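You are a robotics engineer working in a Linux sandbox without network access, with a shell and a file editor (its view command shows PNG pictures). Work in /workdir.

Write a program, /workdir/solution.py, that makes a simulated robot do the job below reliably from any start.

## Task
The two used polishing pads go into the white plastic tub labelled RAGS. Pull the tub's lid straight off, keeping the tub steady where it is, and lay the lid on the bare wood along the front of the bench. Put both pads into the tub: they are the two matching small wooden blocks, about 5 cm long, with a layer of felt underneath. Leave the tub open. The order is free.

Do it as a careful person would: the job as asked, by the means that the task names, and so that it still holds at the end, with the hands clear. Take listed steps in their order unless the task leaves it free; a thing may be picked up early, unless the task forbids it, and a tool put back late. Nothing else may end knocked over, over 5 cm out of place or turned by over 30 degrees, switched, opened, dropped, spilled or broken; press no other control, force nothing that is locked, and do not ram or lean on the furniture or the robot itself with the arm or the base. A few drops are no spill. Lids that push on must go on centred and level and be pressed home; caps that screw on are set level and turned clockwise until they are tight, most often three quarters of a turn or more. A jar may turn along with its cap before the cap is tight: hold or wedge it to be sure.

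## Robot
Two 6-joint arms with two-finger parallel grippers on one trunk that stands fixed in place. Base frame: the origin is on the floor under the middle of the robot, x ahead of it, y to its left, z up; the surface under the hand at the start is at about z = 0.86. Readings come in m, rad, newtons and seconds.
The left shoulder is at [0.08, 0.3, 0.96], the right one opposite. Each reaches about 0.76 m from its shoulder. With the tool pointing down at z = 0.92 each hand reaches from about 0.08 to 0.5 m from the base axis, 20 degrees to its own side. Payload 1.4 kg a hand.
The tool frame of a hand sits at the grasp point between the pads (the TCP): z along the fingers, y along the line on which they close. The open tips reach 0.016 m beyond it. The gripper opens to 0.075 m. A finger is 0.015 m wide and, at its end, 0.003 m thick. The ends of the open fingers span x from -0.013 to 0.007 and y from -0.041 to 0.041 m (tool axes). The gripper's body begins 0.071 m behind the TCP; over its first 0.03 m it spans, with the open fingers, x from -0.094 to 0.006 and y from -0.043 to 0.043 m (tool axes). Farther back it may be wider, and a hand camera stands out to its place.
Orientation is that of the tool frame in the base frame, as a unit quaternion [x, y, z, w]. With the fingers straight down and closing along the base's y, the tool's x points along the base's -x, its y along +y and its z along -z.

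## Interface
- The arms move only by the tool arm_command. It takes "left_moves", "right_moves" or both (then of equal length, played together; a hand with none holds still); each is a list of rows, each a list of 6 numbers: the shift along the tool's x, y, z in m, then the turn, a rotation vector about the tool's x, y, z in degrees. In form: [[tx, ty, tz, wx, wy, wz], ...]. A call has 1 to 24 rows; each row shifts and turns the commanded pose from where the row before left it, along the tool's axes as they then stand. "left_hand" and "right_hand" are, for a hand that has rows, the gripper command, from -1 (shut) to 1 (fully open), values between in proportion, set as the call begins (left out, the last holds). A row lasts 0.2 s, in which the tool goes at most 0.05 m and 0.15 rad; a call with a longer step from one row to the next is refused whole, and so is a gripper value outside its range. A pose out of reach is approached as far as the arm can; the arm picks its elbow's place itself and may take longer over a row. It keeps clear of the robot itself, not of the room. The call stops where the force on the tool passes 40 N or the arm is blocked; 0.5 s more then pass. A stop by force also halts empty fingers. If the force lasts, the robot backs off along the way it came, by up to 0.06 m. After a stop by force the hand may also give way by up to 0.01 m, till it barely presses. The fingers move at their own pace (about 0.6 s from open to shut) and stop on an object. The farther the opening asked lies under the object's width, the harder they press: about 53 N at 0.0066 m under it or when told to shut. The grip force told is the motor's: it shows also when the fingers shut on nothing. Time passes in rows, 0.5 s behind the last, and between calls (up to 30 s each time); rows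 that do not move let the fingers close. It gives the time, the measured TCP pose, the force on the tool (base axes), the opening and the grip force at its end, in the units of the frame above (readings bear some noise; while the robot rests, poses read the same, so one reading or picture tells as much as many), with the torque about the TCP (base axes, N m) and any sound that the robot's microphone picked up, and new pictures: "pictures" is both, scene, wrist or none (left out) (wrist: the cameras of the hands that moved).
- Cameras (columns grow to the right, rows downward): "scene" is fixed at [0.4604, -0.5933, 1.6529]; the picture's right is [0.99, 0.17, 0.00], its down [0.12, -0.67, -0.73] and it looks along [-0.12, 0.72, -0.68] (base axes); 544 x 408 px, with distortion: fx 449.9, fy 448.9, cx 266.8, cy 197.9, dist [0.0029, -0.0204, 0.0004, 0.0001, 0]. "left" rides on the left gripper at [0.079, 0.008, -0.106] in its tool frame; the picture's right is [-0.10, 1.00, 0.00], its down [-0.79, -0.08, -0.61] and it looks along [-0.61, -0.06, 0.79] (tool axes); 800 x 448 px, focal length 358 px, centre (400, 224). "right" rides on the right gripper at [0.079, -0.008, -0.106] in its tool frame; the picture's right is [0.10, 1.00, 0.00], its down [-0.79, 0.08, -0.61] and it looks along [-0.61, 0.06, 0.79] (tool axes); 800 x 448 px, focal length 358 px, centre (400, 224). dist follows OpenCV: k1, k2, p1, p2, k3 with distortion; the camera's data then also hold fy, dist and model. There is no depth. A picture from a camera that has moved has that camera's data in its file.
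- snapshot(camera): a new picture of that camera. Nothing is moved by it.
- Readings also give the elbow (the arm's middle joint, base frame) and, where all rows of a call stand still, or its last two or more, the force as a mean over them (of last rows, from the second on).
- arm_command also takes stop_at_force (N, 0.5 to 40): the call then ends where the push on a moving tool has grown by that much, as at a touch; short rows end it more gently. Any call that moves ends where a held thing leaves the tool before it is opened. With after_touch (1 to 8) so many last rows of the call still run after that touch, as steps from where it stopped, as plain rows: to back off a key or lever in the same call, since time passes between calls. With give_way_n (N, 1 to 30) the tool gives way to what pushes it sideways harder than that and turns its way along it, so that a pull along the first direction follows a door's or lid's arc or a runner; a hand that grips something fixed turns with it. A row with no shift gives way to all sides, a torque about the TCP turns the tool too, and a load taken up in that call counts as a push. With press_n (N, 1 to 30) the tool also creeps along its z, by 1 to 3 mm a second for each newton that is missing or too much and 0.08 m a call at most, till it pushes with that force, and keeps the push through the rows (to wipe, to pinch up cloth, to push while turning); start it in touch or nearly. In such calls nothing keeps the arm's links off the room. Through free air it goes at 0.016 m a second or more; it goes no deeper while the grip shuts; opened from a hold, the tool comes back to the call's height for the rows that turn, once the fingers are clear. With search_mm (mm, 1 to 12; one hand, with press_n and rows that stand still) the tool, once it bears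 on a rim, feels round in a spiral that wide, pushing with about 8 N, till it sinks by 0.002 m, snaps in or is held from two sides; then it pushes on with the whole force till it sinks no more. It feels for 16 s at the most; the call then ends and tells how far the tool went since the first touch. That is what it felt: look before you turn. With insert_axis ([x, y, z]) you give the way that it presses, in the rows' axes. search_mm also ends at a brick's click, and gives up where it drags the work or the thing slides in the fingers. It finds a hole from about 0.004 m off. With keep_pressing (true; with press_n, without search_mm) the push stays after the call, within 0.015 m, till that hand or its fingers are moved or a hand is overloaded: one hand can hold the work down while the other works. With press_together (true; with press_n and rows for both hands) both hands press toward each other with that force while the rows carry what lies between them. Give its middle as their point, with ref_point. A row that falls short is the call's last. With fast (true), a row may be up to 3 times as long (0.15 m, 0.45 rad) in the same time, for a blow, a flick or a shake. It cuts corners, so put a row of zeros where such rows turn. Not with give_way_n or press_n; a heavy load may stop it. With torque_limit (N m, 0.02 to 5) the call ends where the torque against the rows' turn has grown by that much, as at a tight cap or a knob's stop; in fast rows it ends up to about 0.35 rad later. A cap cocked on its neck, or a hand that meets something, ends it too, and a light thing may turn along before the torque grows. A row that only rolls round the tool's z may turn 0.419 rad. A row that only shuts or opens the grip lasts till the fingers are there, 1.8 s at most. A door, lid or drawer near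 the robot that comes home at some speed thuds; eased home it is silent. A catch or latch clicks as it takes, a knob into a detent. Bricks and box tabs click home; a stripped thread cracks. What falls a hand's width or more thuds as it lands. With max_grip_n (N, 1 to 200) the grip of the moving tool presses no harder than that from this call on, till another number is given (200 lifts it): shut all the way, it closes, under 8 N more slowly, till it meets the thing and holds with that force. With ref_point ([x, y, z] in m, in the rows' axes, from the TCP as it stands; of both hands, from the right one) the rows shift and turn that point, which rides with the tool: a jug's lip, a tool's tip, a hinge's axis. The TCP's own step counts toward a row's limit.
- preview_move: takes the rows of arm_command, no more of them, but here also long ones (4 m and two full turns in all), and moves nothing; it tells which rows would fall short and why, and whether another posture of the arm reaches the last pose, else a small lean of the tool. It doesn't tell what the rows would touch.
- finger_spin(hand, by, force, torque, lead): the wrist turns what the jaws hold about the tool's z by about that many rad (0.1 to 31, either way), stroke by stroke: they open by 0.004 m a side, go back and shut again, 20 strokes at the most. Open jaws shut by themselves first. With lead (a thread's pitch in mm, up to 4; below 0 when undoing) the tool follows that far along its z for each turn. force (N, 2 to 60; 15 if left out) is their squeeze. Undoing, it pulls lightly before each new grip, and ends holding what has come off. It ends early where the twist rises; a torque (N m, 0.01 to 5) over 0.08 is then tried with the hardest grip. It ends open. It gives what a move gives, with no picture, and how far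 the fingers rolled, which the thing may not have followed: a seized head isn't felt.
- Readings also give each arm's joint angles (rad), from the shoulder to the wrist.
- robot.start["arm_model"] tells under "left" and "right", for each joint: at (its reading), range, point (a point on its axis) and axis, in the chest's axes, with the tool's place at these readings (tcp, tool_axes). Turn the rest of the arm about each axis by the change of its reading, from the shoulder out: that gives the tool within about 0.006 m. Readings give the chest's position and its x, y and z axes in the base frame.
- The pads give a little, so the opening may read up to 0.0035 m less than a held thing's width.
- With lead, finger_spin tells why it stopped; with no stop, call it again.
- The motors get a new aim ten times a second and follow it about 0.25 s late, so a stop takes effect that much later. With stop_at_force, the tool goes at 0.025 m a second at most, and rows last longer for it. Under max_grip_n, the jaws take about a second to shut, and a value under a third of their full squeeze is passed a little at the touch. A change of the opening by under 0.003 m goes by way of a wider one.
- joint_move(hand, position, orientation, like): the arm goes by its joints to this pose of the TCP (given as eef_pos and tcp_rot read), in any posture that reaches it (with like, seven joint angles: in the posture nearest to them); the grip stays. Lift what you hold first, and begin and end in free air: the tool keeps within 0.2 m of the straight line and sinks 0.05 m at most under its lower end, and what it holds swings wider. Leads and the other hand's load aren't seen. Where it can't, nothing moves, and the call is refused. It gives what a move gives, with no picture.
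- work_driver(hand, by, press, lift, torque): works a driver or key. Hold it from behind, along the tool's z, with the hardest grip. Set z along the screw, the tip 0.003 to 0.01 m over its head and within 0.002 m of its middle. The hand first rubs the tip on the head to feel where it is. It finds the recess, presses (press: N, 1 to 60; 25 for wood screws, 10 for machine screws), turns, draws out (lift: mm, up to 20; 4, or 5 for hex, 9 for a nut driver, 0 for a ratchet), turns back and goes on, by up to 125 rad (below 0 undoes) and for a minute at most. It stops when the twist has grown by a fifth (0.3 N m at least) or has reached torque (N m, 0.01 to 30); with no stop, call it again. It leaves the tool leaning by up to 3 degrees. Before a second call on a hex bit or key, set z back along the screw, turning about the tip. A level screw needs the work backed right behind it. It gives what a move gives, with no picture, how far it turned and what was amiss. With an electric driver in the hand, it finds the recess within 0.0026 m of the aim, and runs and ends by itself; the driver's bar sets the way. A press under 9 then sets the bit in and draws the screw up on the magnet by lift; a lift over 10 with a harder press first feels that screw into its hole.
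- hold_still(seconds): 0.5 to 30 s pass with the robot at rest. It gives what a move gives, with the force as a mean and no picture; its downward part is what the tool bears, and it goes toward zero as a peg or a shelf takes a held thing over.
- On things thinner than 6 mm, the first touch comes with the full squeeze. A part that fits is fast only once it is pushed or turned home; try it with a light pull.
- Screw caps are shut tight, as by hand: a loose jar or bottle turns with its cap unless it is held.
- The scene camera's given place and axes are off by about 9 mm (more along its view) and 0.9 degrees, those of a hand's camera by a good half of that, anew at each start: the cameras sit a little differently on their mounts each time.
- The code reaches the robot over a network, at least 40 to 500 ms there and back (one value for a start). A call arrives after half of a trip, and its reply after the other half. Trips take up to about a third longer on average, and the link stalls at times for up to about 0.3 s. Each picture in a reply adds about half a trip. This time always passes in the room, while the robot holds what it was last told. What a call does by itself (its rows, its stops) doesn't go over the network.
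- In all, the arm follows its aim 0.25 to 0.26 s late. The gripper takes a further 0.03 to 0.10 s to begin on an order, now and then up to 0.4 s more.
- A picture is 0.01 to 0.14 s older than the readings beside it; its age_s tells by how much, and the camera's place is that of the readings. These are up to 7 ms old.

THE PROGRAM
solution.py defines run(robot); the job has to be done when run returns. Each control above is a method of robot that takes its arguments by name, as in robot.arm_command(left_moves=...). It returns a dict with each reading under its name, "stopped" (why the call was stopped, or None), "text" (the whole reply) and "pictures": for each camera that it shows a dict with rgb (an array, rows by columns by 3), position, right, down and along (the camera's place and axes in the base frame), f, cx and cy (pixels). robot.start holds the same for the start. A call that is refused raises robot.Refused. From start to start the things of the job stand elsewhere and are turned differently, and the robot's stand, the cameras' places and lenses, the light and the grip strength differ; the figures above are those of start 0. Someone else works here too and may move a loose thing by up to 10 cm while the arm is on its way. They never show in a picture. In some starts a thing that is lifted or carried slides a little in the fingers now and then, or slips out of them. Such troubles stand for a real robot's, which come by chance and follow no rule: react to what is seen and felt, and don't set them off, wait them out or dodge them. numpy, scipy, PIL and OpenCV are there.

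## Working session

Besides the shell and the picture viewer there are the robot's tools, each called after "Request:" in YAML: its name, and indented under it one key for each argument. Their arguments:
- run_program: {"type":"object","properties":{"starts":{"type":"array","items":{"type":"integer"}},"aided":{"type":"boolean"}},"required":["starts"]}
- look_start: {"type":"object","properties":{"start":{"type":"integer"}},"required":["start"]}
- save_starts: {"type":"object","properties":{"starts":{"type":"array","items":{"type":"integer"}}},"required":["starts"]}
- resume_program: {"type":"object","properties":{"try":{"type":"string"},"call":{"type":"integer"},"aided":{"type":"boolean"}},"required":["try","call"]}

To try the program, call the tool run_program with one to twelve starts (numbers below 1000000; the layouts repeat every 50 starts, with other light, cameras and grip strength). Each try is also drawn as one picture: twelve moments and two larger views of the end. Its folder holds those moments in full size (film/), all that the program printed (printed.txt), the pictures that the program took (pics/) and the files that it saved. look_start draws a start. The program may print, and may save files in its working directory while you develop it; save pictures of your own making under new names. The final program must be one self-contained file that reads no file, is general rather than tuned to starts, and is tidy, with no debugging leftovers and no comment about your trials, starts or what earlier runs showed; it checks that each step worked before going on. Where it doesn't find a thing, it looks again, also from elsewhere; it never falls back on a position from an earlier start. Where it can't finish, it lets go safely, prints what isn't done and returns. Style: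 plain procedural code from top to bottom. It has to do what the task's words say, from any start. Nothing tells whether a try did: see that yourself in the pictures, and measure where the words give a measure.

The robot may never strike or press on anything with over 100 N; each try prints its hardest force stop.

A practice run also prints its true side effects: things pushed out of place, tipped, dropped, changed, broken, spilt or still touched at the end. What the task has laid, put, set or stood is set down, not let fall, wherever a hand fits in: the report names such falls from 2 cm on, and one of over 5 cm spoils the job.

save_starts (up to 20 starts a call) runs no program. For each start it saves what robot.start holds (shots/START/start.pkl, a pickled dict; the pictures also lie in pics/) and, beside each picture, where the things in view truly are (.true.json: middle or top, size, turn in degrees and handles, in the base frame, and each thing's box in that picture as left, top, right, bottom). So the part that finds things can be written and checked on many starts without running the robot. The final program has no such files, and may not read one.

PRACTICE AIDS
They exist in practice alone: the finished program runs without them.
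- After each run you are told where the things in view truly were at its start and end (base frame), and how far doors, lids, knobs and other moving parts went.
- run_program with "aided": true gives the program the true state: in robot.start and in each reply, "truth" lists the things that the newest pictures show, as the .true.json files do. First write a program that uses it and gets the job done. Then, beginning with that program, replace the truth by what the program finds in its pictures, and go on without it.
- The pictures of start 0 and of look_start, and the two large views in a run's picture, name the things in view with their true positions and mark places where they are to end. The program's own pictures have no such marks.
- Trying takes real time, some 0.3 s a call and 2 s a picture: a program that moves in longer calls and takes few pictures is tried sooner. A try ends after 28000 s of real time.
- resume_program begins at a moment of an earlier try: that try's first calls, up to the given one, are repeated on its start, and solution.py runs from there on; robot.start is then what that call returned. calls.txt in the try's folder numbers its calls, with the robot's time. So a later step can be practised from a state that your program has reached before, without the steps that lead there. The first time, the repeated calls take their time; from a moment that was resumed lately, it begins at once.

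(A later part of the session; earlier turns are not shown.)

```bash
cd /workdir; cat src/d_plans.py src/e_looks.py
```

```text
# ---------------------------------------------------------------- planning

PRISING_HEIGHT = RIM - 0.0105
BACKING_HEIGHT = RIM - 0.02
BRACE_OPENING = 0.004
PRISING_TRIES = ((7, -0.06), (10, -0.06), (10, -0.11), (10, -0.01), (13, -0.08), (13, -0.03))
STAND_OFF = 0.09
LID_DRAW = 0.022
DEEP_BITE = 0.02
FORK_OPENING = 0.026
GENTLE_GRIP = 10

Hold = namedtuple("Hold", "face R shift height")


def shortfall(value, wanted):
    """A cost that is zero from the wanted value up, and one where the value is zero."""
    return np.maximum(1 - value / wanted, 0) ** 2


def strain(s, hand, p, R, wanted):
    """Zero where the arm takes these true poses with the wanted slack, and growing as the slack runs out."""
    return shortfall(slack(arm_angles(hand, *as_read(s, hand, p, R))), wanted)


def repitched(hold, pitch):
    """The same hold with the fingers at another pitch."""
    R = hold.R
    return hold._replace(R=attitude(np.arctan2(R[1, 2], R[0, 2]), pitch, np.sign(R[2, 1]) * np.pi / 2))


def wall(s, face):
    """Inward normal of one of the tub's four walls and its distance from the tub's middle."""
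    return heading(s.tub[2] + face * np.pi / 2), TUB_HALF[face % 2]


def off_wall(s, hold, distance):
    """The tool's pose with the fingertips that far short of a wall, and the hold's shift to the left of its middle.

    From afar the tool stands a little aside, so that its camera sees more of the tub.
    """
    R = hold.R
    inward, half = wall(s, hold.face)
    left = np.cross(UP, inward)
    corners = (finger_points(BRACE_OPENING)[:4] - TIP) @ np.swapaxes(R, -1, -2)
    lead = (corners @ inward).max(-1, keepdims=True)
    weights = np.exp((corners @ inward - lead) / 0.001)
    offset = (corners @ left * weights).sum(-1, keepdims=True) / weights.sum(-1, keepdims=True)
    touch = on_bench(s.tub, hold.height - BENCH) + (hold.shift - offset) * left - (half + lead) * inward - R @ TIP
    way = (0.65 * R[..., 2] + 0.35 * inward) * [1, 1, 0]
    return touch - distance * way / (way @ inward)[..., None] + np.clip(distance - 0.02, 0, 0.04) * R[..., 0], R


def best_hold(s, hand, face, shift, prises):
    """The best way for a hand to press on a wall, with its cost."""
    if prises:
        skew, pitch, roll = combinations(np.radians(np.arange(-30, 31, 5)), PRISING_TRIES[0][1], [1, -1])
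        cost = (skew / 0.3) ** 2
    else:
        skew, pitch, roll = combinations(np.radians(np.arange(-78, 79, 6)), np.linspace(-0.1, 0.5, 7), [1, -1])
        cost = (skew / 1.15) ** 4 + 2 * pitch ** 2 + 9 * (skew * roll > 0.6) + 9 * (pitch > np.cos(skew))
    R = attitude(s.tub[2] + face * np.pi / 2 + skew, pitch, roll * np.pi / 2)
    hold = Hold(face, R, shift, PRISING_HEIGHT if prises else BACKING_HEIGHT)
    q, q_back = (arm_angles(hand, *off_wall(s, hold, distance)) for distance in (0, STAND_OFF))
    torques = joint_torques(hand, q, PRISING_TRIES[-1][0] * wall(s, face)[0])
    cost += 4 * shortfall(slack(q), 0.3) + 2 * shortfall(slack(q_back), 0.2)
    cost += 4 * shortfall(slack(q + torques / JOINT_STIFFNESS), 0.2)
    cost += 20 * np.maximum(np.abs(torques / JOINT_TORQUE).max(-1) - 0.7, 0) ** 2
    for angles in (q, q_back):
        centres, radii = arm_spheres(hand, angles, BRACE_OPENING)
        gap = np.minimum(room_gap(s, centres, radii).min(-1), tub_gap(s, centres, radii)[:, FINGER_POINTS:].min(-1))
        cost += 4 * shortfall(gap, 0.025)
    return cost.min(), hold._replace(R=R[cost.argmin()])


def plan_brace(s):
    """Choose the hand that lifts the lid, its wall, and how both hands meet the tub."""
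    plans = []
    for hand in SIDE:
        for face in range(4):
            for share in (-1, -0.5, 0, 0.5, 1):
                shift = share * (TUB_HALF[1 - face % 2] - 0.036)
                cost, hold = best_hold(s, hand, face, shift, True)
                back_cost, back_hold = best_hold(s, OTHER[hand], face + 2, -shift, False)
                cost += back_cost + 0.4 * share ** 2 + 0.7 * s.spent.count(hand)
                holds = {hand: hold, OTHER[hand]: back_hold}
                plans.append(SimpleNamespace(cost=cost, hand=hand, inward=wall(s, face)[0], holds=holds))
    return min(plans, key=lambda plan: plan.cost)


def other_pads(s, pad):
    return sorted(s.pads, key=lambda other: length((other - pad)[:2]))[1:]


def plan_grasp(s, hand, pad, like=None):
    """The best way for a hand to take a pad, much like an earlier grasp if one is given."""
    quarter, twist, pitch, short = combinations(
        range(4), np.linspace(-0.48, 0.48, 9), np.radians(np.arange(37, 106, 4)), [0, 0.012])
    azimuth = pad[2] + quarter * np.pi / 2 + twist
    R = attitude(azimuth, pitch)
    p = on_bench(pad, 0.011) - R @ TIP + (0.008 * np.cos(pitch) - short)[:, None] * heading(azimuth)
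    cost = quarter % 2 * (0.8 + 100 * short) + 60 * short + 12 * twist ** 2 + 2 * (pitch - 1.15) ** 2
    if like:
        cost += 100 * np.maximum(length(turn_vector(like.R.T @ R)) - 0.15, 0)
    from_edge = min(s.strip - 0.05 - pad[0], tub_gap(s, on_bench(pad), 0.07))
    lifted = p + [np.clip(from_edge, 0, 0.03), 0, 0.055]
    for position in (p, p - 0.06 * R[..., 2], lifted):
        centres, radii = arm_spheres(hand, arm_angles(hand, position, R), FULL_OPENING)
        cost += 4 * strain(s, hand, position, R, 0.25) + 3 * shortfall(tub_gap(s, centres, radii).min(-1), 0.04)
        cost += 3 * shortfall(room_gap(s, centres, radii)[:, 12:].min(-1), 0.02)
        cost += 2 * shortfall(pads_gap(other_pads(s, pad), centres, radii).min(-1), 0.015)
    i = cost.argmin()
    ends = on_bench(pad, PAD_SIZE[2] / 2) + np.outer([-0.011, 0.011], heading(pad[2]))
    return SimpleNamespace(cost=cost[i], hand=hand, p=p[i], R=R[i], lifted=lifted[i],
                           azimuth=azimuth[i], pitch=pitch[i], width=PAD_SIZE[1 - quarter[i] % 2],
                           load=np.column_stack([(ends - p[i]) @ R[i], [0.024, 0.024]]))


def pad_view_pose(s, pad, grasp):
    """A pose near the grasp from which the hand's camera looks well down on the pad."""
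    swing, steeper, lift, back = combinations(
        [-0.4, -0.2, 0, 0.2, 0.4], [-0.15, 0, 0.15, 0.3, 0.45], [-0.02, 0, 0.025], [0.09, 0.11, 0.13, 0.15])
    R = attitude(grasp.azimuth + swing, grasp.pitch + steeper)
    p = on_bench(pad, PAD_SIZE[2] / 2) - lift[:, None] * R[..., 0] - back[:, None] * R[..., 2]
    gaze = p + R @ s.mount[grasp.hand][0] - on_bench(pad)
    centres, radii = arm_spheres(grasp.hand, arm_angles(grasp.hand, p, R), FULL_OPENING)
    cost = swing ** 2 + steeper ** 2 + 5 * back + 3 * lift + 10 * shortfall(gaze[:, 2] / length(gaze), 0.65)
    cost += 4 * strain(s, grasp.hand, p, R, 0.2) + 3 * shortfall(tub_gap(s, centres, radii).min(-1), 0.05)
    cost += 3 * shortfall(room_gap(s, centres, radii).min(-1), 0.035)
    return p[cost.argmin()], R[cost.argmin()]


def tub_view_pose(s, hand, azimuth):
    """A pose over the bench from which the hand's camera sees the tub beside the fingers and what they hold."""
    back, pitch, swing, aside = combinations(
        [0.12, 0.14, 0.17, 0.2], [0.5, 0.65, 0.8, 0.95], np.linspace(-1, 1, 9), [-1.2, -0.9, -0.6, 0.6, 0.9, 1.2])
    R = attitude(azimuth + swing + aside, pitch)
    p = on_bench(s.tub, TUB_HEIGHT + 0.04) - back[:, None] * heading(azimuth + swing)
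    loops = np.vstack([rounded_loop(TUB_HALF, 0.018, height, (2, 2, 1))[0] for height in (0, TUB_HEIGHT)])
    eye, axes = s.mount[hand]
    seen = ((place(on_bench(s.tub), spin(2, s.tub[2]), loops) - p[:, None]) @ R - eye) @ axes
    across, down = np.abs(seen[..., 0] / seen[..., 2]), seen[..., 1] / seen[..., 2]
    missed = (across < 0.3 + 1.1 * np.maximum(down, 0)) | (across > 1) | (np.abs(down) > 0.55)
    centres, radii = arm_spheres(hand, arm_angles(hand, p, R), FULL_OPENING)
    cost = 6 * missed.mean(1) + 4 * strain(s, hand, p, R, 0.2) + 5 * back + (swing + aside) ** 2
    cost += 4 * shortfall(tub_gap(s, centres, radii).min(-1), 0.06)
    cost += 15 * np.maximum(s.strip - 0.07 - p[:, 0], 0)
    return p[cost.argmin()], R[cost.argmin()]


def plan_release(s, hand, load, width):
    """The best way to hold a pad inside the tub, as deep as the hand fits with room to spare."""
    bearing = np.arctan2(s.tub[1] - 0.3 * SIDE[hand], s.tub[0] - 0.06)
    azimuth, pitch, roll, depth, short = combinations(
        bearing + np.linspace(-0.8, 0.8, 9), np.radians(np.arange(12, 70, 8)), np.linspace(-1.5, 1.5, 7),
        [-0.008, 0.002, 0.015, 0.03, 0.045], [0, 0.012])
    R = attitude(azimuth, pitch, roll)
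    p = on_bench(s.tub, TUB_HEIGHT - depth) - R @ load[:, :3].mean(0) - short[:, None] * heading(azimuth)
    above = p + (depth + 0.055)[:, None] * UP
    cost = 0.3 * roll ** 2 - 12 * depth + 0.3 * (pitch - 0.9) ** 2
    cost += 3 * strain(s, hand, p, R, 0.25) + 3 * strain(s, hand, above, R, 0.25)
    centres, radii = arm_spheres(hand, arm_angles(hand, p, R), width + 0.008, load)
    cost += 8 * shortfall(tub_gap(s, centres, radii, hollow=True).min(-1), 0.018)
    cost += 3 * shortfall(room_gap(s, centres, radii).min(-1), 0.025)
    i = cost.argmin()
    return SimpleNamespace(cost=cost[i], p=p[i], R=R[i], above=above[i], azimuth=azimuth[i])


def lid_spheres(lid, p, R):
    """Spheres, in tool axes, that cover a lid at (x, y, yaw) on the tub when the tool holds it at this pose."""
    grid = np.column_stack(combinations(*np.outer(LID_HALF - 0.008, [-1, -0.5, 0, 0.5, 1]), 0))
    points = place(on_bench(lid, TUB_HEIGHT + LID_THICKNESS / 2), spin(2, lid[2]), grid)
    return np.column_stack([(points - p) @ R, np.full(len(points), 0.008)])


def lay_poses(spots, level, half, shift):
    """Tool poses for laying the lid at spots (x, y, azimuth): its far edge down, its near edge down, the finger out.

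    level is the tool's attitude when the lid is level and points along x; half is its half length that way.
    """
    ahead, left = heading(spots[..., 2]), heading(spots[..., 2] + np.pi / 2)
    far_edge = np.concatenate([spots[..., :2], 0 * spots[..., 2:] + BENCH], -1) + half * ahead + shift * left
    span = 2 * half - DEEP_BITE
    poses = []
    for pitch, back, height in ((0.5, span * np.cos(0.5), span * np.sin(0.5) + 0.006),
                                (0.5, 2 * half - 0.018, 0.014), (0.7, 2 * half + 0.008, 0.013)):
        R = spin(2, spots[..., 2]) @ spin(1, pitch) @ level
        poses.append((far_edge - back * ahead + height * UP - R @ TIP, R))
    return poses


def not_bare(s, points):
    """From 0 to 1: how unlike bare wood the latest views show these points of the bench."""
    doubt = np.full(points.shape[:-1], 0.03)
    for view in s.views:
        pixels = project(view, points)
        strange = sample(view.colour, pixels)[..., WARM] < 0.6 * wood_colour(s, view)[WARM]
        doubt = np.where(in_sight(view, pixels), strange, doubt)
    return doubt


def plan_lay(s, hand, level, face, shift):
    """The nearest free place on the bare wood at which the hand can lay the lid: (x, y, azimuth)."""
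    half = np.roll(LID_HALF, face)
    spots = np.column_stack(combinations(s.strip + np.array([-0.015, 0, 0.015]), np.arange(-0.6, 0.56, 0.02),
                                         np.linspace(-1.6, 1.6, 17)))
    outline = rounded_loop(half, 0.022, 0, (3, 3, 1))[0]
    footprint = place(np.column_stack([spots[:, :2], np.full(len(spots), BENCH)]), spin(2, spots[:, 2]), outline)
    cost = 3 * np.abs(spots[:, 1] - s.tub[1]) + 15 * np.abs(footprint[..., 0] - s.strip).max(1)
    cost += 10 * shortfall(pads_gap(s.pads, footprint, 0).min(1), 0.07)
    cost += 10 * shortfall(tub_gap(s, footprint, 0).min(1), 0.07)
    cost += 10 * not_bare(s, footprint + 0.3 * (footprint - footprint.mean(1, keepdims=True))).mean(1)
    for p, R in lay_poses(spots, level, half[0], shift):
        q = arm_angles(hand, p, R)
        centres, radii = arm_spheres(hand, q, FORK_OPENING)
        cost += 4 * shortfall(slack(q), 0.25) + 5 * shortfall(tub_gap(s, centres, radii).min(-1), 0.06)
        cost += 5 * shortfall(pads_gap(s.pads, centres, radii).min(-1), 0.04)
        cost += 3 * shortfall(room_gap(s, centres, radii)[:, FINGER_POINTS:].min(-1), 0.015)
    return spots[cost.argmin()]


# ---------------------------------------------------------------- looking


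def find_mount(s, hand):
    """The pose of a hand's camera in tool axes, from where it sees its own fingers."""
    view = make_view(s.robot.start["pictures"][hand])
    p, R = tool_pose(s, hand)
    camera = (view.camera[0] - p) @ R, R.T @ view.camera[1]
    points, directions = finger_edges(opening_of(s, hand))
    pixels, normals = edge_pixels(view, points, directions, camera)
    strength = cv2.GaussianBlur(edge_profiles(view, pixels, normals, 50)[1], (9, 1), 2)
    shifts = np.column_stack(combinations(*[np.linspace(-0.015, 0.015, 41)] * 3))
    offsets = shifts @ edge_jacobian(view, points, normals, camera)[:, 3:].T
    columns = np.clip(np.round(2 * (offsets + 50)), 0, strength.shape[1] - 1).astype(int)
    step = np.r_[0, 0, 0, shifts[strength[np.arange(len(points)), columns].mean(1).argmax()]]
    step = fit_camera(view, lambda eye: (points, directions), camera, step, (4, 3, 2, 2), (0.028, 0.02))[1]
    return nudged(camera, step)


def hand_camera(s, hand, p, R):
    return p + R @ s.mount[hand][0], R @ s.mount[hand][1]


def take_view(s, camera, target=None):
    """A new view from a camera, with the parts of the robot marked that may cover the target."""
    view = make_view(listen(s, s.robot.snapshot(camera=camera))["pictures"][camera])
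    if camera in SIDE:
        view.camera = hand_camera(s, camera, *tool_pose(s, camera))
    else:
        view.camera = view.camera[0] + s.scene_shift, view.camera[1]
    hide_robot(s, view, camera, 2 if target is None else (target - view.camera[0]) @ view.camera[1][:, 2])
    if camera in SIDE:
        view.camera = hand_camera(s, camera, *true_pose(s, camera))
    return view


def sight(s, hand, view, edges, guesses, reach=0.02, shifts=0, again=False):
    """The likeliest fit of an outline in a hand's view: its score and the tool's pose in the thing's axes.

    One view may suit several fits. Looking again from close by, a fit counts with its like in the view before.
    """
    eye, axes = s.mount[hand]
    maps = edge_maps(view, 3)
    fits = []
    for guess in guesses:
        camera = camera_at(view, guess)
        rough = rough_fits(view, maps, edges, camera, reach, 3, [-0.08, -0.03, 0.03, 0.08], shifts)
        for _, step in sorted(rough, key=lambda fit: -fit[0])[:max(4, 12 // len(guesses))]:
            score, step = fit_camera(view, edges, camera, step, (7, 5, 4, 3, 2, 2), (0.07, 0.025))
            fits.append((score, nudged(camera, step)))
    merits = np.array([score for score, _ in fits])
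    offsets = np.array([t for _, (t, _) in fits]) - camera_at(view, np.mean(guesses, 0))[0]
    if again:
        earlier_merits, earlier_offsets = s.rival_fits[hand]
        merits += (earlier_merits - 6 * length(offsets[:, None] - earlier_offsets)).max(1)
    else:
        merits -= length(offsets)
    s.rival_fits[hand] = merits, offsets - offsets[merits.argmax()]
    score, (t, R) = fits[merits.argmax()]
    return score, (t - R @ axes.T @ eye, R @ axes.T)


def seen_place(s, hand, relative):
    """The (x, y, yaw) of a thing, from the tool's pose in its axes and the arm's readings."""
    p, R = tool_pose(s, hand)
    M = R @ relative[1].T
    yaw = np.arctan2(M[1, 0] - M[0, 1], M[0, 0] + M[1, 1])
    return np.r_[(p - spin(2, yaw) @ relative[0])[:2], yaw]


def note_error(s, hand, thing, relative):
    """Remember how far a hand truly is from its readings, given its pose in a thing's axes."""
    p, R = tool_pose(s, hand)
    s.error[hand] = on_bench(thing) + spin(2, thing[2]) @ relative[0] - p, spin(2, thing[2]) @ relative[1] @ R.T


def nearby(thing, span):
    offsets = np.linspace(-span, span, 2 * round(span / 0.018) + 1)
    return thing + np.column_stack(combinations(offsets, offsets, 0))


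def sight_tub(s, hands, edges, span, again=False):
    """Find the tub with the hands' cameras within span of where it is expected; returns how far off it was."""
    relatives = {}
    for hand in hands:
        view = take_view(s, hand, on_bench(s.tub, TUB_HEIGHT))
        score, relatives[hand] = sight(s, hand, view, edges, nearby(s.tub, span), 0.028, again=again)
        if score < TUB_SCORE:
            raise Setback(f"the {hand} camera does not show the tub where it was expected")
    offsets = np.array([seen_place(s, hand, relatives[hand]) for hand in hands]) - s.tub
    offsets[:, 2] = wrap(offsets[:, 2])
    if length(np.ptp(offsets[:, :2], axis=0)) > 0.05 or np.abs(offsets[:, 2]).max() > 0.25:
        raise Setback("the cameras disagree on where the tub stands")
    offset = offsets.mean(0) * [1, 1, 0] * (not again)
    s.tub = s.tub + offset
    for hand in hands:
        note_error(s, hand, s.tub, relatives[hand])
    return offset


def tub_came_along(s, hand):
    """Whether the camera of the hand that has lifted the lid shows the tub still right under it."""
    view = take_view(s, hand, on_bench(s.tub, TUB_HEIGHT))
    score, (p, _) = sight(s, hand, view, open_tub_edges, nearby(s.tub, 0.018), 0.028)
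    return score > TUB_SCORE and p[2] < TUB_HEIGHT + 0.012


def sight_pad(s, hand, pad, span):
    """Find a pad with a hand's camera within span of where it is expected; returns its (x, y, yaw)."""
    view = take_view(s, hand, on_bench(pad))
    guesses = [pad]
    if span:
        around = np.arange(-span, span, 0.003)
        guesses = find_pads(s, view, bench_grid(pad[0] + around, pad[1] + around), PAD_SCORE)[:1]
    if guesses:
        score, relative = sight(s, hand, view, pad_edges, guesses, 0.012, np.linspace(-0.03, 0.03, 7))
        if score > PAD_SCORE:
            pad = seen_place(s, hand, relative)
            note_error(s, hand, pad, relative)
            return pad
    raise Setback(f"the {hand} camera does not show the pad where it was expected")


def strip_grid(s, step):
    return bench_grid(s.strip + np.arange(-0.14, 0.17, step), np.arange(-0.7, 0.6, step))


def find_tub(s, view):
    """Note where a view shows the bare wood and the tub; tells whether it shows both."""
    s.strip = s.strip or find_strip(view)
    if s.strip is None:
        return False
    outlines = [shut_tub_edges] * (not s.lid_off) + [open_tub_edges] * s.lid_loose
    fits = [(*fit, edges) for edges in outlines for fit in search(view, edges, strip_grid(s, 0.01), TUB_HEIGHT, 8)]
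    fits = [fit for fit in fits if fit[0] > TUB_SCORE]
    if fits:
        _, tub, s.tub_edges = max(fits, key=lambda fit: fit[0])
        if s.tub is not None:
            tub[2] = s.tub[2] + wrap(tub[2] - s.tub[2], np.pi)
        s.tub = tub
        hide_tub(view, tub)
        s.views = [view]
    return bool(fits)


def find_lid(s, view):
    """Note where a view shows the lid lying on the bench, if it does."""
    if s.lid_loose and s.lid is None:
        places = strip_grid(s, 0.01)
        fits = search(view, lid_edges, places[lidlike(view, wood_colour(s, view), places)], LID_THICKNESS)
        if fits and fits[0][0] > LID_SCORE:
            s.lid, s.lid_off = fits[0][1], True


def shift_scene(s, offset):
    """Correct the scene camera, and the places that rest on it, by an offset that a hand's camera has measured."""
    s.scene_shift = s.scene_shift + offset
    for view in s.views:
        view.camera = view.camera[0] + offset, view.camera[1]
    s.strip += offset[0]
    s.pads = [pad + offset for pad in s.pads]


def overlook(s, hand, aside):
    """A view of the bare wood from a hand's camera, set right by the tub where that shows in it."""
    forget_error(s, hand)
    p = np.array([max((s.strip or 0) - 0.22, 0.24), aside, 1.08])
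    travel(s, hand, p, attitude(0.5 * np.arctan2(aside - 0.3 * SIDE[hand], 0.3), 1.05), rest=2,
           openings={hand: BRACE_OPENING})
    view = take_view(s, hand)
    if s.tub is not None:
        score, relative = sight(s, hand, view, s.tub_edges, nearby(s.tub, 0.04), 0.06)
        if score > TUB_SCORE:
            if not s.scene_shift.any():  # from afar, neither camera deserves more trust than the other
                shift_scene(s, (seen_place(s, hand, relative) - s.tub) * [0.5, 0.5, 0])
                s.tub = s.tub + s.scene_shift
            note_error(s, hand, s.tub, relative)
            view.camera = hand_camera(s, hand, *true_pose(s, hand))
            hide_tub(view, s.tub)
    return view


def overlooks(s):
    """Views of the bare wood from one place after the other, for as long as more are asked for."""
    for hand, asides in (("right", (-0.18, -0.34)), ("left", (0.12, 0.36))):
        if not len(s.load[hand]):
            for aside in asides:
                yield overlook(s, hand, aside)
            park(s, hand)


def look_for_tub(s):
    """Draw the empty hands back and find the tub, with the hands' cameras if the scene camera doesn't show it."""
    for hand in SIDE:
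        back_off(s, hand)
    for hand in SIDE:
        if not len(s.load[hand]):
            park(s, hand)
    scene = take_view(s, "scene")
    if find_tub(s, scene):
        return
    if s.lid_loose and not s.lid_off:  # a lid that lies askew spoils the outline; the hands look before they touch
        hide_tub(scene, s.tub)
        s.views = [scene]
    elif not any(find_tub(s, view) for view in overlooks(s)):
        raise Setback("the tub is not to be seen")


def look_over_bench(s):
    """Note where the pads and the loose lid lie on the bench, from more places till all have been seen."""
    first, pads = s.views[0], []
    find_lid(s, first)
    for view in chain(overlooks(s), [first]):
        places = strip_grid(s, 0.005)
        if view is not first:
            s.views.append(view)
            find_lid(s, view)
            places = places[length(places - view.camera[0]) < 0.6]
        for pad in find_pads(s, view, places, PAD_SCORE + 0.05):
            if all(length((pad - other)[:2]) > 0.04 for other in pads):
                pads.append(pad)
        s.pads = sorted(pads, key=lambda pad: missed_at(s, pad))
        if sum(missed_at(s, pad) < 2 for pad in pads) + s.stowed >= 2 and (s.lid is not None or not s.lid_loose):
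            break


def missed_at(s, thing):
    """How often a thing has been sought in vain at this place."""
    return sum(length((thing - miss)[:2]) < 0.035 for miss in s.misses)
```

```bash
cd /workdir; cat src/c_vision.py; cat dev/z_log.py dev/z_drop.py dev/sum.sh
```

```text
# ---------------------------------------------------------------- pictures

YELLOW, WARM, BRIGHT = range(3)


def camera_pose(picture):
    axes = np.column_stack([picture["right"], picture["down"], picture["along"]])
    return np.array(picture["position"], float), Rotation.from_matrix(axes).as_matrix()


def project(view, points, camera=None):
    """The pixel positions of points, for the view's own camera pose or another."""
    t, R = camera or view.camera
    local = (points - t) @ R
    flat = local[..., :2] / np.maximum(local[..., 2:], 0.01)
    r2 = np.minimum((flat ** 2).sum(-1, keepdims=True), 1.5)
    return flat * (1 + view.lens[0] * r2 + view.lens[1] * r2 ** 2) * view.focal + view.centre


def sample(image, pixels):
    """Bilinear image values at an array of pixel positions."""
    rows = np.asarray(pixels, np.float32).reshape(len(pixels), -1, 2)
    values = cv2.remap(image, rows, None, cv2.INTER_LINEAR, borderMode=cv2.BORDER_REPLICATE)
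    return values.reshape(pixels.shape[:-1] + image.shape[2:])


def in_sight(view, pixels):
    """Which pixel positions lie in the picture and aren't covered by the robot."""
    size = np.array(view.hidden.shape[::-1])
    whole = np.clip(pixels, 0, size - 1).astype(int)
    return ((pixels > 2) & (pixels < size - 3)).all(-1) & (view.hidden[whole[..., 1], whole[..., 0]] == 0)


def make_view(picture):
    """A picture with its camera model, its colour gradients and the maps that tell wood from plastic."""
    rgb = cv2.GaussianBlur(picture["rgb"].astype(np.float32), (0, 0), 0.9)
    red, green, blue = np.moveaxis(np.log(rgb + 5), -1, 0)
    yellow = green - blue
    tone = np.dstack([np.log(rgb + 25), 1.2 * yellow * rgb[..., 1] / (rgb[..., 1] + 12)])
    return SimpleNamespace(
        camera=camera_pose(picture), lens=picture.get("dist", (0, 0)),
        focal=np.array([picture["f"], picture.get("fy", picture["f"])]),
        centre=np.array([picture["cx"], picture["cy"]]),
        gx=cv2.Sobel(tone, cv2.CV_32F, 1, 0) / 8, gy=cv2.Sobel(tone, cv2.CV_32F, 0, 1) / 8,
        colour=np.dstack([yellow, red - blue, green]), hidden=np.zeros(yellow.shape, np.uint8))


def hide_robot(s, view, own_hand, depth):
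    """Mark the pixels that are covered by parts of the robot nearer to the camera than depth."""
    t, R = view.camera
    for hand in SIDE:
        centres, radii = arm_spheres(hand, posture(s, hand), opening_of(s, hand), s.load[hand])
        distances = (centres - t) @ R[:, 2]
        pixels = np.clip(project(view, centres), -4000, 4000).astype(np.int32)
        doubt = 0.003 if hand == own_hand else 0.015
        if hand == own_hand or 0.05 < distances[0] < depth:
            for finger in (pixels[0:FINGER_POINTS:2], pixels[1:FINGER_POINTS:2]):
                hull = cv2.convexHull(finger.copy())
                cv2.fillConvexPoly(view.hidden, hull, 1)
                cv2.polylines(view.hidden, [hull], True, 1, int(2 * doubt * view.focal[0] / distances[0]))
        for pixel, radius, distance in zip(pixels, radii, distances):
            if radius and radius + 0.02 < distance < depth:
                cv2.circle(view.hidden, pixel.tolist(), int((radius + doubt) * view.focal[0] / distance), 1, -1)


def hide_tub(view, tub):
    """Mark the pixels that are covered by the tub."""
    loops = [rounded_loop(LID_HALF + 0.004, 0.022, height)[0] for height in (0, TUB_HEIGHT + LID_THICKNESS)]
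    pixels = np.clip(project(view, place(on_bench(tub), spin(2, tub[2]), np.vstack(loops))), -4000, 4000)
    cv2.fillConvexPoly(view.hidden, cv2.convexHull(pixels.astype(np.int32)), 1)


# ---------------------------------------------------------------- outlines of the things


def rounded_loop(half, corner, height, counts=(14, 9, 5)):
    """Points and outward normals round a level rounded rectangle."""
    points, normals = [], []
    for side in range(4):
        a, b = np.subtract(half, corner)[:: 1 - 2 * (side % 2)]
        arc = heading((np.arange(counts[2]) + 0.5) / counts[2] * np.pi / 2)
        along = 1 - (2 * np.arange(counts[side % 2]) + 1) / counts[side % 2]
        out = np.vstack([arc, np.tile([0, 1, 0], (len(along), 1))])
        core = np.vstack([np.tile([a, b, height], (len(arc), 1)), np.outer(along, [a, 0, 0]) + [0, b, height]])
        points.append((core + corner * out) @ spin(2, side * np.pi / 2).T)
        normals.append(out @ spin(2, side * np.pi / 2).T)
    return np.vstack(points), np.vstack(normals)


def prism_edges(eye, loops, body, heights, counts=(14, 9, 5)):
    """Points and directions of the edges that an upright body shows to the eye.

    Each loop is (half sizes, corner radius, height, whether its far side shows from above).
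    """
    edges = []
    for half, corner, height, on_top in loops:
        points, normals = rounded_loop(half, corner, height, counts)
        shows = (((eye - points) * normals).sum(1) > 0.01) | (on_top and eye[2] > height + 0.012)
        edges.append(np.hstack([points, np.cross(UP, normals)])[shows])
    points = rounded_loop(*body, 0, (1, 1, 30))[0]
    bearing = wrap(np.arctan2(*(points - eye)[:, 1::-1].T) - np.arctan2(-eye[1], -eye[0]))
    for flank in (bearing.argmin(), bearing.argmax()):
        edges.append(np.r_[points[flank], UP] + np.outer(heights, [0, 0, 1, 0, 0, 0]))
    edges = np.vstack(edges)
    return edges[:, :3], edges[:, 3:]


def tub_edges(eye, top):
    foot = [((0.0646, 0.0462), 0.0178, 0.0232, False), ((0.0622, 0.0452), 0.018, 0, False)]
    return prism_edges(eye, top + foot, ((0.0628, 0.0452), 0.012), np.linspace(0.03, 0.142, 20))


def shut_tub_edges(eye):
    return tub_edges(eye, [(LID_HALF, 0.022, TUB_HEIGHT + LID_THICKNESS, True), (LID_HALF, 0.022, TUB_HEIGHT, False)])


def open_tub_edges(eye):
    return tub_edges(eye, [(TUB_HALF, 0.018, TUB_HEIGHT, True), (TUB_HALF - 0.003, 0.015, TUB_HEIGHT, True)])


def lid_edges(eye):
    return prism_edges(eye, [(LID_HALF, 0.022, LID_THICKNESS, True)], (LID_HALF, 0.022), [0.003])


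def pad_edges(eye):
    half = PAD_SIZE[:2] / 2
    loops = [(half - 0.001, 0.003, PAD_SIZE[2] - 0.001, True), (half, 0.002, 0.005, False), (half, 0.002, 0, False)]
    return prism_edges(eye, loops, (half, 0.003), np.linspace(0.007, 0.024, 5), (9, 6, 1))


def finger_edges(opening):
    """Points and directions along the fingers' outline as their own camera sees it, in tool axes."""
    corners = np.array([[-0.0306, 0, -0.021], [-0.0165, 0, 0.0011], [-0.0042, 0, 0.0148], [0.0076, 0, 0.0157],
                        [0.0079, 0.0021, 0.0129], [0.0079, 0.0068, -0.0132], [0.0079, 0.016, -0.0355]])
    points, directions = [], []
    for side in (-1, 1):
        outline = (corners + [0, opening / 2, 0]) * [1, side, 1]
        for a, b, count in zip(outline, outline[1:], (8, 6, 4, 2, 7, 8)):
            points.append(a + np.outer((np.arange(count) + 0.5) / count, b - a))
            directions.append(np.tile((b - a) / length(b - a), (count, 1)))
    return np.vstack(points), np.vstack(directions)


# ---------------------------------------------------------------- fitting outlines to pictures


def nudged(camera, step):
    """A camera pose after a step: a rotation vector, then a shift."""
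    return camera[0] + step[3:], turn(step[:3]) @ camera[1]


def edge_pixels(view, points, directions, camera):
    """Where edges fall in the picture, and their normals there."""
    pixels = project(view, points, camera)
    along = project(view, points + 0.001 * directions, camera) - pixels
    return pixels, along[..., ::-1] * [-1, 1] / (length(along)[..., None] + 1e-9)


def edge_strength(gx, gy, nx, ny):
    """From 0 to 1: how clear an edge the gradients show across the normal."""
    across = np.maximum(length(gx * nx + gy * ny) - length(gx * ny - gy * nx), 0)
    return across / (across + 0.04)


def edge_profiles(view, pixels, normals, reach):
    """Offsets along the normals, up to reach pixels either way, and the edge strengths there."""
    offsets = np.arange(-reach, reach + 0.1, 0.5)
    line = pixels[:, None] + offsets[:, None] * normals[:, None]
    return offsets, edge_strength(sample(view.gx, line), sample(view.gy, line), *normals.T[..., None, None])


def nearest_edges(view, pixels, normals, reach):
    """The offset along each normal to the likeliest edge, and how much it is worth."""
    offsets, strength = edge_profiles(view, pixels, normals, reach + 1)
    before, here, after = strength[:, :-2], strength[:, 1:-1], strength[:, 2:]
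    worth = here * (here >= np.maximum(before, after)) * np.exp(-0.5 * (offsets[1:-1] / (0.6 * reach)) ** 2)
    peaks = offsets[1:-1] + 0.25 * np.clip((after - before) / np.maximum(2 * here - before - after, 1e-6), -1, 1)
    best = np.arange(len(pixels)), worth.argmax(1)
    return peaks[best], worth[best]


def edge_jacobian(view, points, normals, camera):
    """How far edges move along their normals as the camera turns and shifts."""
    here = project(view, points, camera)
    return np.column_stack([((project(view, points, nudged(camera, 1e-5 * step)) - here) * normals).sum(1) / 1e-5
                            for step in np.eye(6)])


def fit_camera(view, edges, camera, step, reaches, doubt):
    """Refine the step that takes a camera, given in a thing's axes, to where the thing's edges fit."""
    stiffness = np.diag(np.repeat(4 / np.square(doubt), 3))
    for reach in reaches:
        trial = nudged(camera, step)
        points, directions = edges(trial[0])
        pixels, normals = edge_pixels(view, points, directions, trial)
        seen = in_sight(view, pixels)
        if seen.sum() < 20:
            return 0.0, step
        offsets, worth = nearest_edges(view, pixels[seen], normals[seen], reach)
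        J = edge_jacobian(view, points[seen], normals[seen], trial)
        change = np.zeros(6)
        for _ in range(4):
            weighted = J.T * worth / (1 + ((offsets - J @ change) / (0.35 * reach)) ** 2)
            change = np.linalg.solve(weighted @ J + stiffness, weighted @ offsets - stiffness @ step)
        step = step + change
    return (worth * np.exp(-0.5 * (offsets - J @ change) ** 2)).sum() / (seen.sum() + 8), step


def edge_maps(view, grain):
    """Blurred edge strengths for eight directions; what the robot hides counts as faintly likely."""
    maps = []
    for angle in np.arange(8) * np.pi / 8:
        strength = edge_strength(view.gx, view.gy, np.float32(np.cos(angle)), np.float32(np.sin(angle)))
        strength = cv2.GaussianBlur(cv2.dilate(strength, np.ones((grain // 2 * 2 + 1,) * 2)), (0, 0), grain / 2)
        maps.append(np.pad(np.where(view.hidden, 0.15, strength)[1:-1, 1:-1], 1, constant_values=0.15))
    return np.array(maps, np.float32)


def edge_votes(maps, pixels, normals):
    """The mean of the edge maps along outlines."""
    layers = np.round(np.arctan2(normals[..., 1], normals[..., 0]) * 8 / np.pi).astype(int) % 8
    pixels = np.clip(pixels + 0.5, 0, np.array(maps.shape[:0:-1]) - 1).astype(int)
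    return maps[layers, pixels[..., 1], pixels[..., 0]].mean(-1)


def rough_fits(view, maps, edges, camera, reach, grain, rolls, shifts):
    """Try an outline all round its expected place, rolled and at other distances: (score, step) pairs."""
    points, directions = edges(camera[0])
    gaze = points.mean(0) - camera[0]
    angles = np.arange(-reach / length(gaze), reach / length(gaze), grain / view.focal[0])
    gaze /= length(gaze)
    sideways = np.cross(gaze, camera[1][:, 1])
    pans = np.array([sideways, np.cross(gaze, sideways)]) / length(sideways)
    grid = np.column_stack(combinations(angles, angles))
    fits = []
    for roll, shift in zip(*combinations(rolls, shifts)):
        step = np.r_[gaze * roll, gaze * shift]
        pixels, normals = edge_pixels(view, points, directions, nudged(camera, step))
        slopes = [(project(view, points, nudged(camera, step + np.r_[0.01 * pan, 0, 0, 0])) - pixels) / 0.01
                  for pan in pans]
        scores = edge_votes(maps, pixels + np.tensordot(grid, slopes, 1), normals)
        fits += [(scores[i], step + np.r_[grid[i] @ pans, 0, 0, 0]) for i in np.argsort(-scores)[:2]]
    return fits


def camera_at(view, thing):
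    """The view's camera in the axes of a thing that stands at (x, y, yaw)."""
    R = spin(2, thing[2])
    return (view.camera[0] - on_bench(thing)) @ R, R.T @ view.camera[1]


def standing_place(view, camera, height):
    """The (x, y, yaw) of a thing, from the camera in its axes: where its middle's ray meets that height."""
    R = view.camera[1] @ camera[1].T
    ray = R @ (height * UP - camera[0])
    middle = view.camera[0] + ray * (BENCH + height - view.camera[0][2]) / ray[2]
    return np.r_[middle[:2], np.arctan2(R[1, 0] - R[0, 1], R[0, 0] + R[1, 1])]


def outline_scores(view, maps, edges, places, yaw):
    """How well the edge maps bear out an outline at each of these places, which lie near each other."""
    points, directions = edges(camera_at(view, [*places.mean(0)[:2], yaw])[0])
    few = slice(None, None, len(points) // 30)
    points = places[:, None] + points[few] @ spin(2, yaw).T
    return edge_votes(maps, *edge_pixels(view, points, directions[few] @ spin(2, yaw).T, view.camera))


def search(view, edges, places, height, count=6):
    """Look for a thing of that height all over these places on the bench: (score, (x, y, yaw)), best first."""
    maps = edge_maps(view, 4)
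    distinct = maps - 0.6 * maps.mean(0)
    places = places[in_sight(view, project(view, places + height / 2 * UP))]
    places = places[np.argsort(places[:, 1])]
    if len(places) < 8:
        return []
    yaws = np.radians(np.arange(0, 180, 12))
    scores = np.vstack([np.column_stack([outline_scores(view, distinct, edges, part, yaw) for yaw in yaws])
                        for part in np.array_split(places, 8)])
    found = []
    for _ in range(count):
        i, j = np.unravel_index(scores.argmax(), scores.shape)
        if scores[i, j] < 0:
            break
        thing = np.r_[places[i, :2], yaws[j]]
        scores[length(places - places[i]) < 0.025] = -1
        fits = []
        for twist in (-0.15, 0, 0.15):
            camera = camera_at(view, thing + [0, 0, twist])
            step = max(rough_fits(view, maps, edges, camera, 0.012, 2, 0, [-0.02, 0, 0.02]), key=lambda fit: fit[0])[1]
            score, step = fit_camera(view, edges, camera, step, (4, 3, 2, 2), (0.06, 0.04))
            fits.append((score, standing_place(view, nudged(camera, step), height / 2)))
        found.append(max(fits, key=lambda fit: fit[0]))
    return sorted(found, key=lambda fit: -fit[0])


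def bench_grid(xs, ys):
    return np.column_stack(combinations(xs, ys, BENCH))


def find_strip(view):
    """The x of the middle of the bare wood between the bench's edge and the mat, or None."""
    xs = np.arange(0.2, 0.9, 0.005)
    pixels = project(view, bench_grid(xs, np.arange(-0.6, 0.35, 0.01))).reshape(len(xs), -1, 2)
    seen = in_sight(view, pixels)
    known = seen.sum(1) > 8
    if known.sum() < 40:
        return None
    warm = [np.quantile(row[ok], 0.75) for row, ok in zip(sample(view.colour, pixels)[known, :, WARM], seen[known])]
    warm = np.interp(xs, xs[known], warm)
    depth = round(STRIP_DEPTH / 0.005) + 2
    best = 0.2, None
    for i in range(6, len(xs) - depth - 6):
        wood, mat, floor = warm[i:i + depth], warm[i + depth + 1:i + depth + 6], warm[i - 6:i - 1]
        contrast = wood.mean() + 0.5 * wood[-5:].mean() - 1.2 * mat.mean() - 0.3 * floor.mean()
        if contrast > best[0]:
            best = contrast, xs[i] + STRIP_DEPTH / 2
    return best[1]


def wood_colour(s, view):
    """The median yellowness, warmth and brightness of the bare wood in a view."""
    pixels = project(view, bench_grid(s.strip + np.linspace(-0.08, 0.08, 9), np.arange(-0.5, 0.4, 0.02)))
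    seen = in_sight(view, pixels)
    return np.median(sample(view.colour, pixels)[seen] if seen.any() else view.colour.reshape(-1, 3), axis=0)


def lidlike(view, wood, places):
    """Which places show white plastic, there and all round."""
    points = places[:, None] + 0.025 * heading(np.arange(6) * np.pi / 3)
    colours = sample(view.colour, project(view, points))
    return ((colours[..., WARM] < 0.5 * wood[WARM]) & (colours[..., BRIGHT] > wood[BRIGHT] - 0.1)).mean(1) > 0.8


def padlike(view, wood, places):
    """Which places show a wooden top and, toward the camera, a wooden side that is darker or yellower."""
    toward = (view.camera[0] - places) * [1, 1, 0]
    toward /= length(toward)[:, None]
    points = places[:, None] + toward[:, None] * np.c_[[0, -0.008, 0.018]] + np.outer([0.027, 0.027, 0.015], UP)
    top, beyond, side = np.moveaxis(sample(view.colour, project(view, points)) - wood, 1, 0)
    wooden = np.min([top[:, WARM], beyond[:, WARM], side[:, WARM]], 0) > -0.3 * wood[WARM]
    return wooden & (side[:, YELLOW] + 0.5 * (top[:, BRIGHT] - side[:, BRIGHT]) > 0.1)


def find_pads(s, view, places, least):
    """The pads that a view shows at these places on the bench, as (x, y, yaw), the likeliest first."""
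    wood = wood_colour(s, view)
    pads = []
    for score, pad in search(view, pad_edges, places[padlike(view, wood, places)], PAD_SIZE[2]):
        on_mat = pad[0] > s.strip + STRIP_DEPTH / 2
        if score > least + 0.1 * on_mat and all(length((pad - other)[:2]) > 0.028 for other in pads):
            pads.append(pad)
    return pads


# ======== development add-on
import pickle, time, traceback
from PIL import Image
np.set_printoptions(precision=3, suppress=True, linewidth=200)
D = SimpleNamespace(n=0, calls=0, truth={}, s=None, depth=0, t=0)
def log(*a):
    with open("log.txt", "a") as f: print(f"[{D.calls} t={D.t:.0f}]", *a, file=f)
def _truth(r):
    for t in r.get("truth") or []: D.truth[t["name"]] = t
def T(name):
    t = D.truth.get(name)
    return None if t is None else np.r_[t["centre"][:2], np.radians(t["yaw"])]
def things():
    return " ".join(f"{k[-7:]}:{D.truth[k]['centre']}y{D.truth[k]['yaw']:.0f}t{D.truth[k]['tilt']}" for k in ("white tub", "white tub lid", "felt oil pad", "felt wax pad") if k in D.truth)
class Proxy:
    def __init__(self, robot): self.r = robot; self.start = robot.start; self.Refused = robot.Refused; _truth(robot.start)
    def snapshot(self, camera):
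        r = self.r.snapshot(camera=camera); D.calls += 1; _truth(r); D.pic = r["pictures"][camera]; D.snap = {k: v for k, v in r.items() if k != "pictures"}; return r
    def arm_command(self, **kw):
        r = self.r.arm_command(**kw); D.calls += 1; D.t = r["t"]
        if "out of reach" in r["text"]: log("   !", [l for l in r["text"].splitlines() if "out of reach" in l])
        if r["stopped"] or r.get("heard"): log("   !", r["stopped"], r.get("heard"))
        return r
    def joint_move(self, **kw):
        r = self.r.joint_move(**kw); D.calls += 1; D.t = r["t"]; log("  rebase", kw["hand"], r["stopped"]); return r
    def __getattr__(self, k): return getattr(self.r, k)
def state(s):
    return {k: v for k, v in vars(s).items() if k not in ("robot", "scene", "reading", "views", "tub_edges", "brace")} | {"reading": {k: v for k, v in s.reading.items() if k != "pictures"}}
_take_view = take_view
def take_view(s, camera, target=None):
    v = _take_view(s, camera, target); D.n += 1
    pickle.dump(dict(pic=D.pic, camera=camera, target=target, s=state(s), truth=dict(D.truth), snap=D.snap, stage=D.stage), open(f"v{D.n:02d}.pkl", "wb"))
    D.view = v
    return v
_sight = sight
def sight(s, hand, view, edges, guesses, *a, **k):
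    t0 = time.process_time(); score, rel = _sight(s, hand, view, edges, guesses, *a, **k)
    here = seen_place(s, hand, rel); M = rel[1] @ tool_pose(s, hand)[1].T
    names = ["felt oil pad", "felt wax pad"] if edges is pad_edges else ["white tub"]
    tr = min([T(n) for n in names if T(n) is not None] or [here], key=lambda t: length((t - here)[:2]))
    log(f"  v{D.n:02d} sight {hand} {edges.__name__} score {score:.2f} h {rel[0][2]:.3f} at {here} vs truth {((here - tr)[:2] * 1000).round()} {np.degrees(wrap(here[2] - tr[2], np.pi)):.0f}deg dz {(rel[0][2] + BENCH - tool_pose(s, hand)[0][2]) * 1000:.1f} tilt {np.degrees(np.arccos(M[2, 2])):.1f} ({time.process_time() - t0:.1f}s)")
    im = D.pic["rgb"].copy(); m = view.hidden > 0; im[m] = (im[m] * 0.7 + [0, 0, 50]).astype(np.uint8)
    cam = rel[0] + rel[1] @ s.mount[hand][0], rel[1] @ s.mount[hand][1]
    for u in project(view, edges(cam[0])[0], cam): cv2.circle(im, tuple(int(round(v)) for v in np.clip(u, -999, 9999)), 1, (0, 255, 0), -1)
    Image.fromarray(im).save(f"v{D.n:02d}.png")
    return score, rel
D.stage = ""
def traced(name, look):
    f = globals()[name]
    def g(s, *a, **k):
        log(name, *[x for x in a if isinstance(x, (str, float))]); D.stage = name
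        pickle.dump((state(s), [x for x in a if isinstance(x, np.ndarray)]), open(f"s{D.calls}_{name}.pkl", "wb"))
        try:
            return f(s, *a, **k)
        except Setback as e:
            log("  SETBACK in", name, e); raise
        finally:
            if look and AIDED: s.robot.snapshot(camera="scene"); log("  after", name, things(), "w", [round(opening_of(s, h), 4) for h in SIDE])
    globals()[name] = g
for _n, _l in (("look_for_tub", 0), ("look_over_bench", 0), ("brace_tub", 1), ("loosen_lid", 1), ("push_lid_back", 1), ("lid_juts_out", 0), ("pinch_lid", 0), ("lift_lid", 1), ("draw_lid", 1), ("lay_lid", 1), ("pick_pad", 1), ("stow_pad", 1)):
    if _n in globals(): traced(_n, _l)
_plan_brace = plan_brace
def plan_brace(s):
    P = _plan_brace(s)
    log("  plan", f"{P.cost:.2f}", P.hand, {h: (round(np.degrees(wrap(s.tub[2] + f * np.pi / 2))), "skew", round(np.degrees(np.arcsin(np.cross(wall(s, f)[0], R[:, 2])[2]))), "pitch", float(round(-R[2, 2], 2)), "roll", round(R[2, 1]), "shift", float(round(sh, 3)), "half", float(wall(s, f)[1])) for h, (f, R, sh, _) in P.holds.items()})
    return P
_press = press
def press(s, rests, forces, *a, **k):
    _press(s, rests, forces, *a, **k)
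    log("  press", {h: ((tool_pose(s, h)[0] + tool_pose(s, h)[1] @ TIP - arm_pose(h, rests[h])[0] - arm_pose(h, rests[h])[1] @ TIP) * 1000).round(1) for h in rests}, {h: np.round(s.reading[h + "_wrist_force"]) for h in rests})
_set_grip = set_grip
def set_grip(s, hand, opening, *a, **k):
    _set_grip(s, hand, opening, *a, **k)
    log("  grip", hand, round(opening, 3), "->", opening_of(s, hand), s.reading[hand + "_grip_force"], "true tcp", true_pose(s, hand)[0].round(4))
_plan_lay = plan_lay
def plan_lay(s, *a):
    spot = _plan_lay(s, *a); log("  lay at", spot, "strip", round(s.strip, 3)); return spot
_find_pads = find_pads
def find_pads(s, view, places, least):
    D.fits = None; pads = _find_pads(s, view, places, least)
    tr = [T(n) for n in ("felt oil pad", "felt wax pad") if T(n) is not None]
    def err(p):
        e = min([np.r_[(p - t)[:2] * 1000, np.degrees(wrap(p[2] - t[2], np.pi))].round() for t in tr] or [np.full(3, 999)], key=lambda e: length(e[:2]))
        return e if length(e[:2]) < 45 else f"FALSE{p.round(2)}"
    log(f"  v{D.n:02d} pads {len(pads)}:", *[f"{a:.2f}{err(b)}" for a, b in (D.fits or [])[:4]])
    return pads
_search = search
def search(view, edges, *a, **k):
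    D.fits = _search(view, edges, *a, **k)
    if edges is not pad_edges and D.fits: log(f"  v{D.n:02d} search", edges.__name__, [round(float(a), 2) for a, b in D.fits[:3]], D.fits[0][1])
    return D.fits
_play = play
def play(s, paths, rest=1, openings=None, **k):
    before = {h: (arm_angles(h, *s.aim[h]), posture(s, h)) for h in SIDE}
    _play(s, paths, rest, openings, **k)
    with open("moves.txt", "a") as f:
        for h in SIDE:
            print(D.calls, D.stage or "-", h, len(paths[h][0]) if h in paths else 0, rest, *np.r_[before[h][0], before[h][1], arm_angles(h, *s.aim[h]), posture(s, h)].round(5), file=f)
_settle = settle
def settle(s, goals, *a, **k):
    n = D.calls; _settle(s, goals, *a, **k)
    log("  settle", D.calls - n, {h: ((true_pose(s, h)[0] - g[0]) * 1000).round() for h, g in goals.items()})
_plan_grasp = plan_grasp
def plan_grasp(s, hand, *a):
    g = _plan_grasp(s, hand, *a); log("  grasp", hand, f"cost {g.cost:.2f} az {g.azimuth:.2f} pitch {g.pitch:.2f} w {g.width}"); return g
_plan_release = plan_release
def plan_release(s, hand, *a):
    g = _plan_release(s, hand, *a); log("  release", hand, f"cost {g.cost:.2f} depth {g.above[2] - g.p[2] - 0.055:.3f} pitch {-np.arcsin(g.R[2, 2]):.2f}"); return g
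_run = run
def run(robot):
    global AIDED
    AIDED = "truth" in robot.start
    try:
        _run(Proxy(robot))
    except Exception:
        log(traceback.format_exc()); print("CRASH", traceback.format_exc()[-400:])
    log("end", things())
_take_hold = take_hold
def take_hold(s, hand, name, *a, **k):
    _take_hold(s, hand, name, *a, **k)
    if name == "pad" and AIDED:
        s.robot.snapshot(camera=hand); Image.fromarray(D.pic["rgb"]).save(f"g{D.calls}.png"); log("  held", things())

DROPS = {"lid": 1, "pad": 1}
_check_hold = check_hold
import inspect
def check_hold(s):
    caller = inspect.stack()[1].function
    if caller in ("lift_lid", "pick_pad") and DROPS[s.held.name]:
        DROPS[s.held.name] -= 1
        h = s.held.hand
        if s.held.name == "lid":
            shift_hand(s, h, -0.05 * s.brace.inward, 0.045, openings={h: 0.05})
        else:
            s.robot.arm_command(**{h + "_moves": [[0.0] * 6] * 2, h + "_hand": 0.8})
        set_grip(s, h, 0)
        s.robot.snapshot(camera="scene"); log("  ! dropped", things())
    _check_hold(s)
#!/bin/bash
# short summary of runs: dev/sum.sh 036
cd /workdir; for d in runs/$1_*; do echo "== $d"; grep -h "SETBACK\|  ! \|plan \|Error\| end " $d/log.txt | grep -v "None thud" | sed 's/np.float64//g; s/'"'"'//g' | cut -c1-${2:-210}; done
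```

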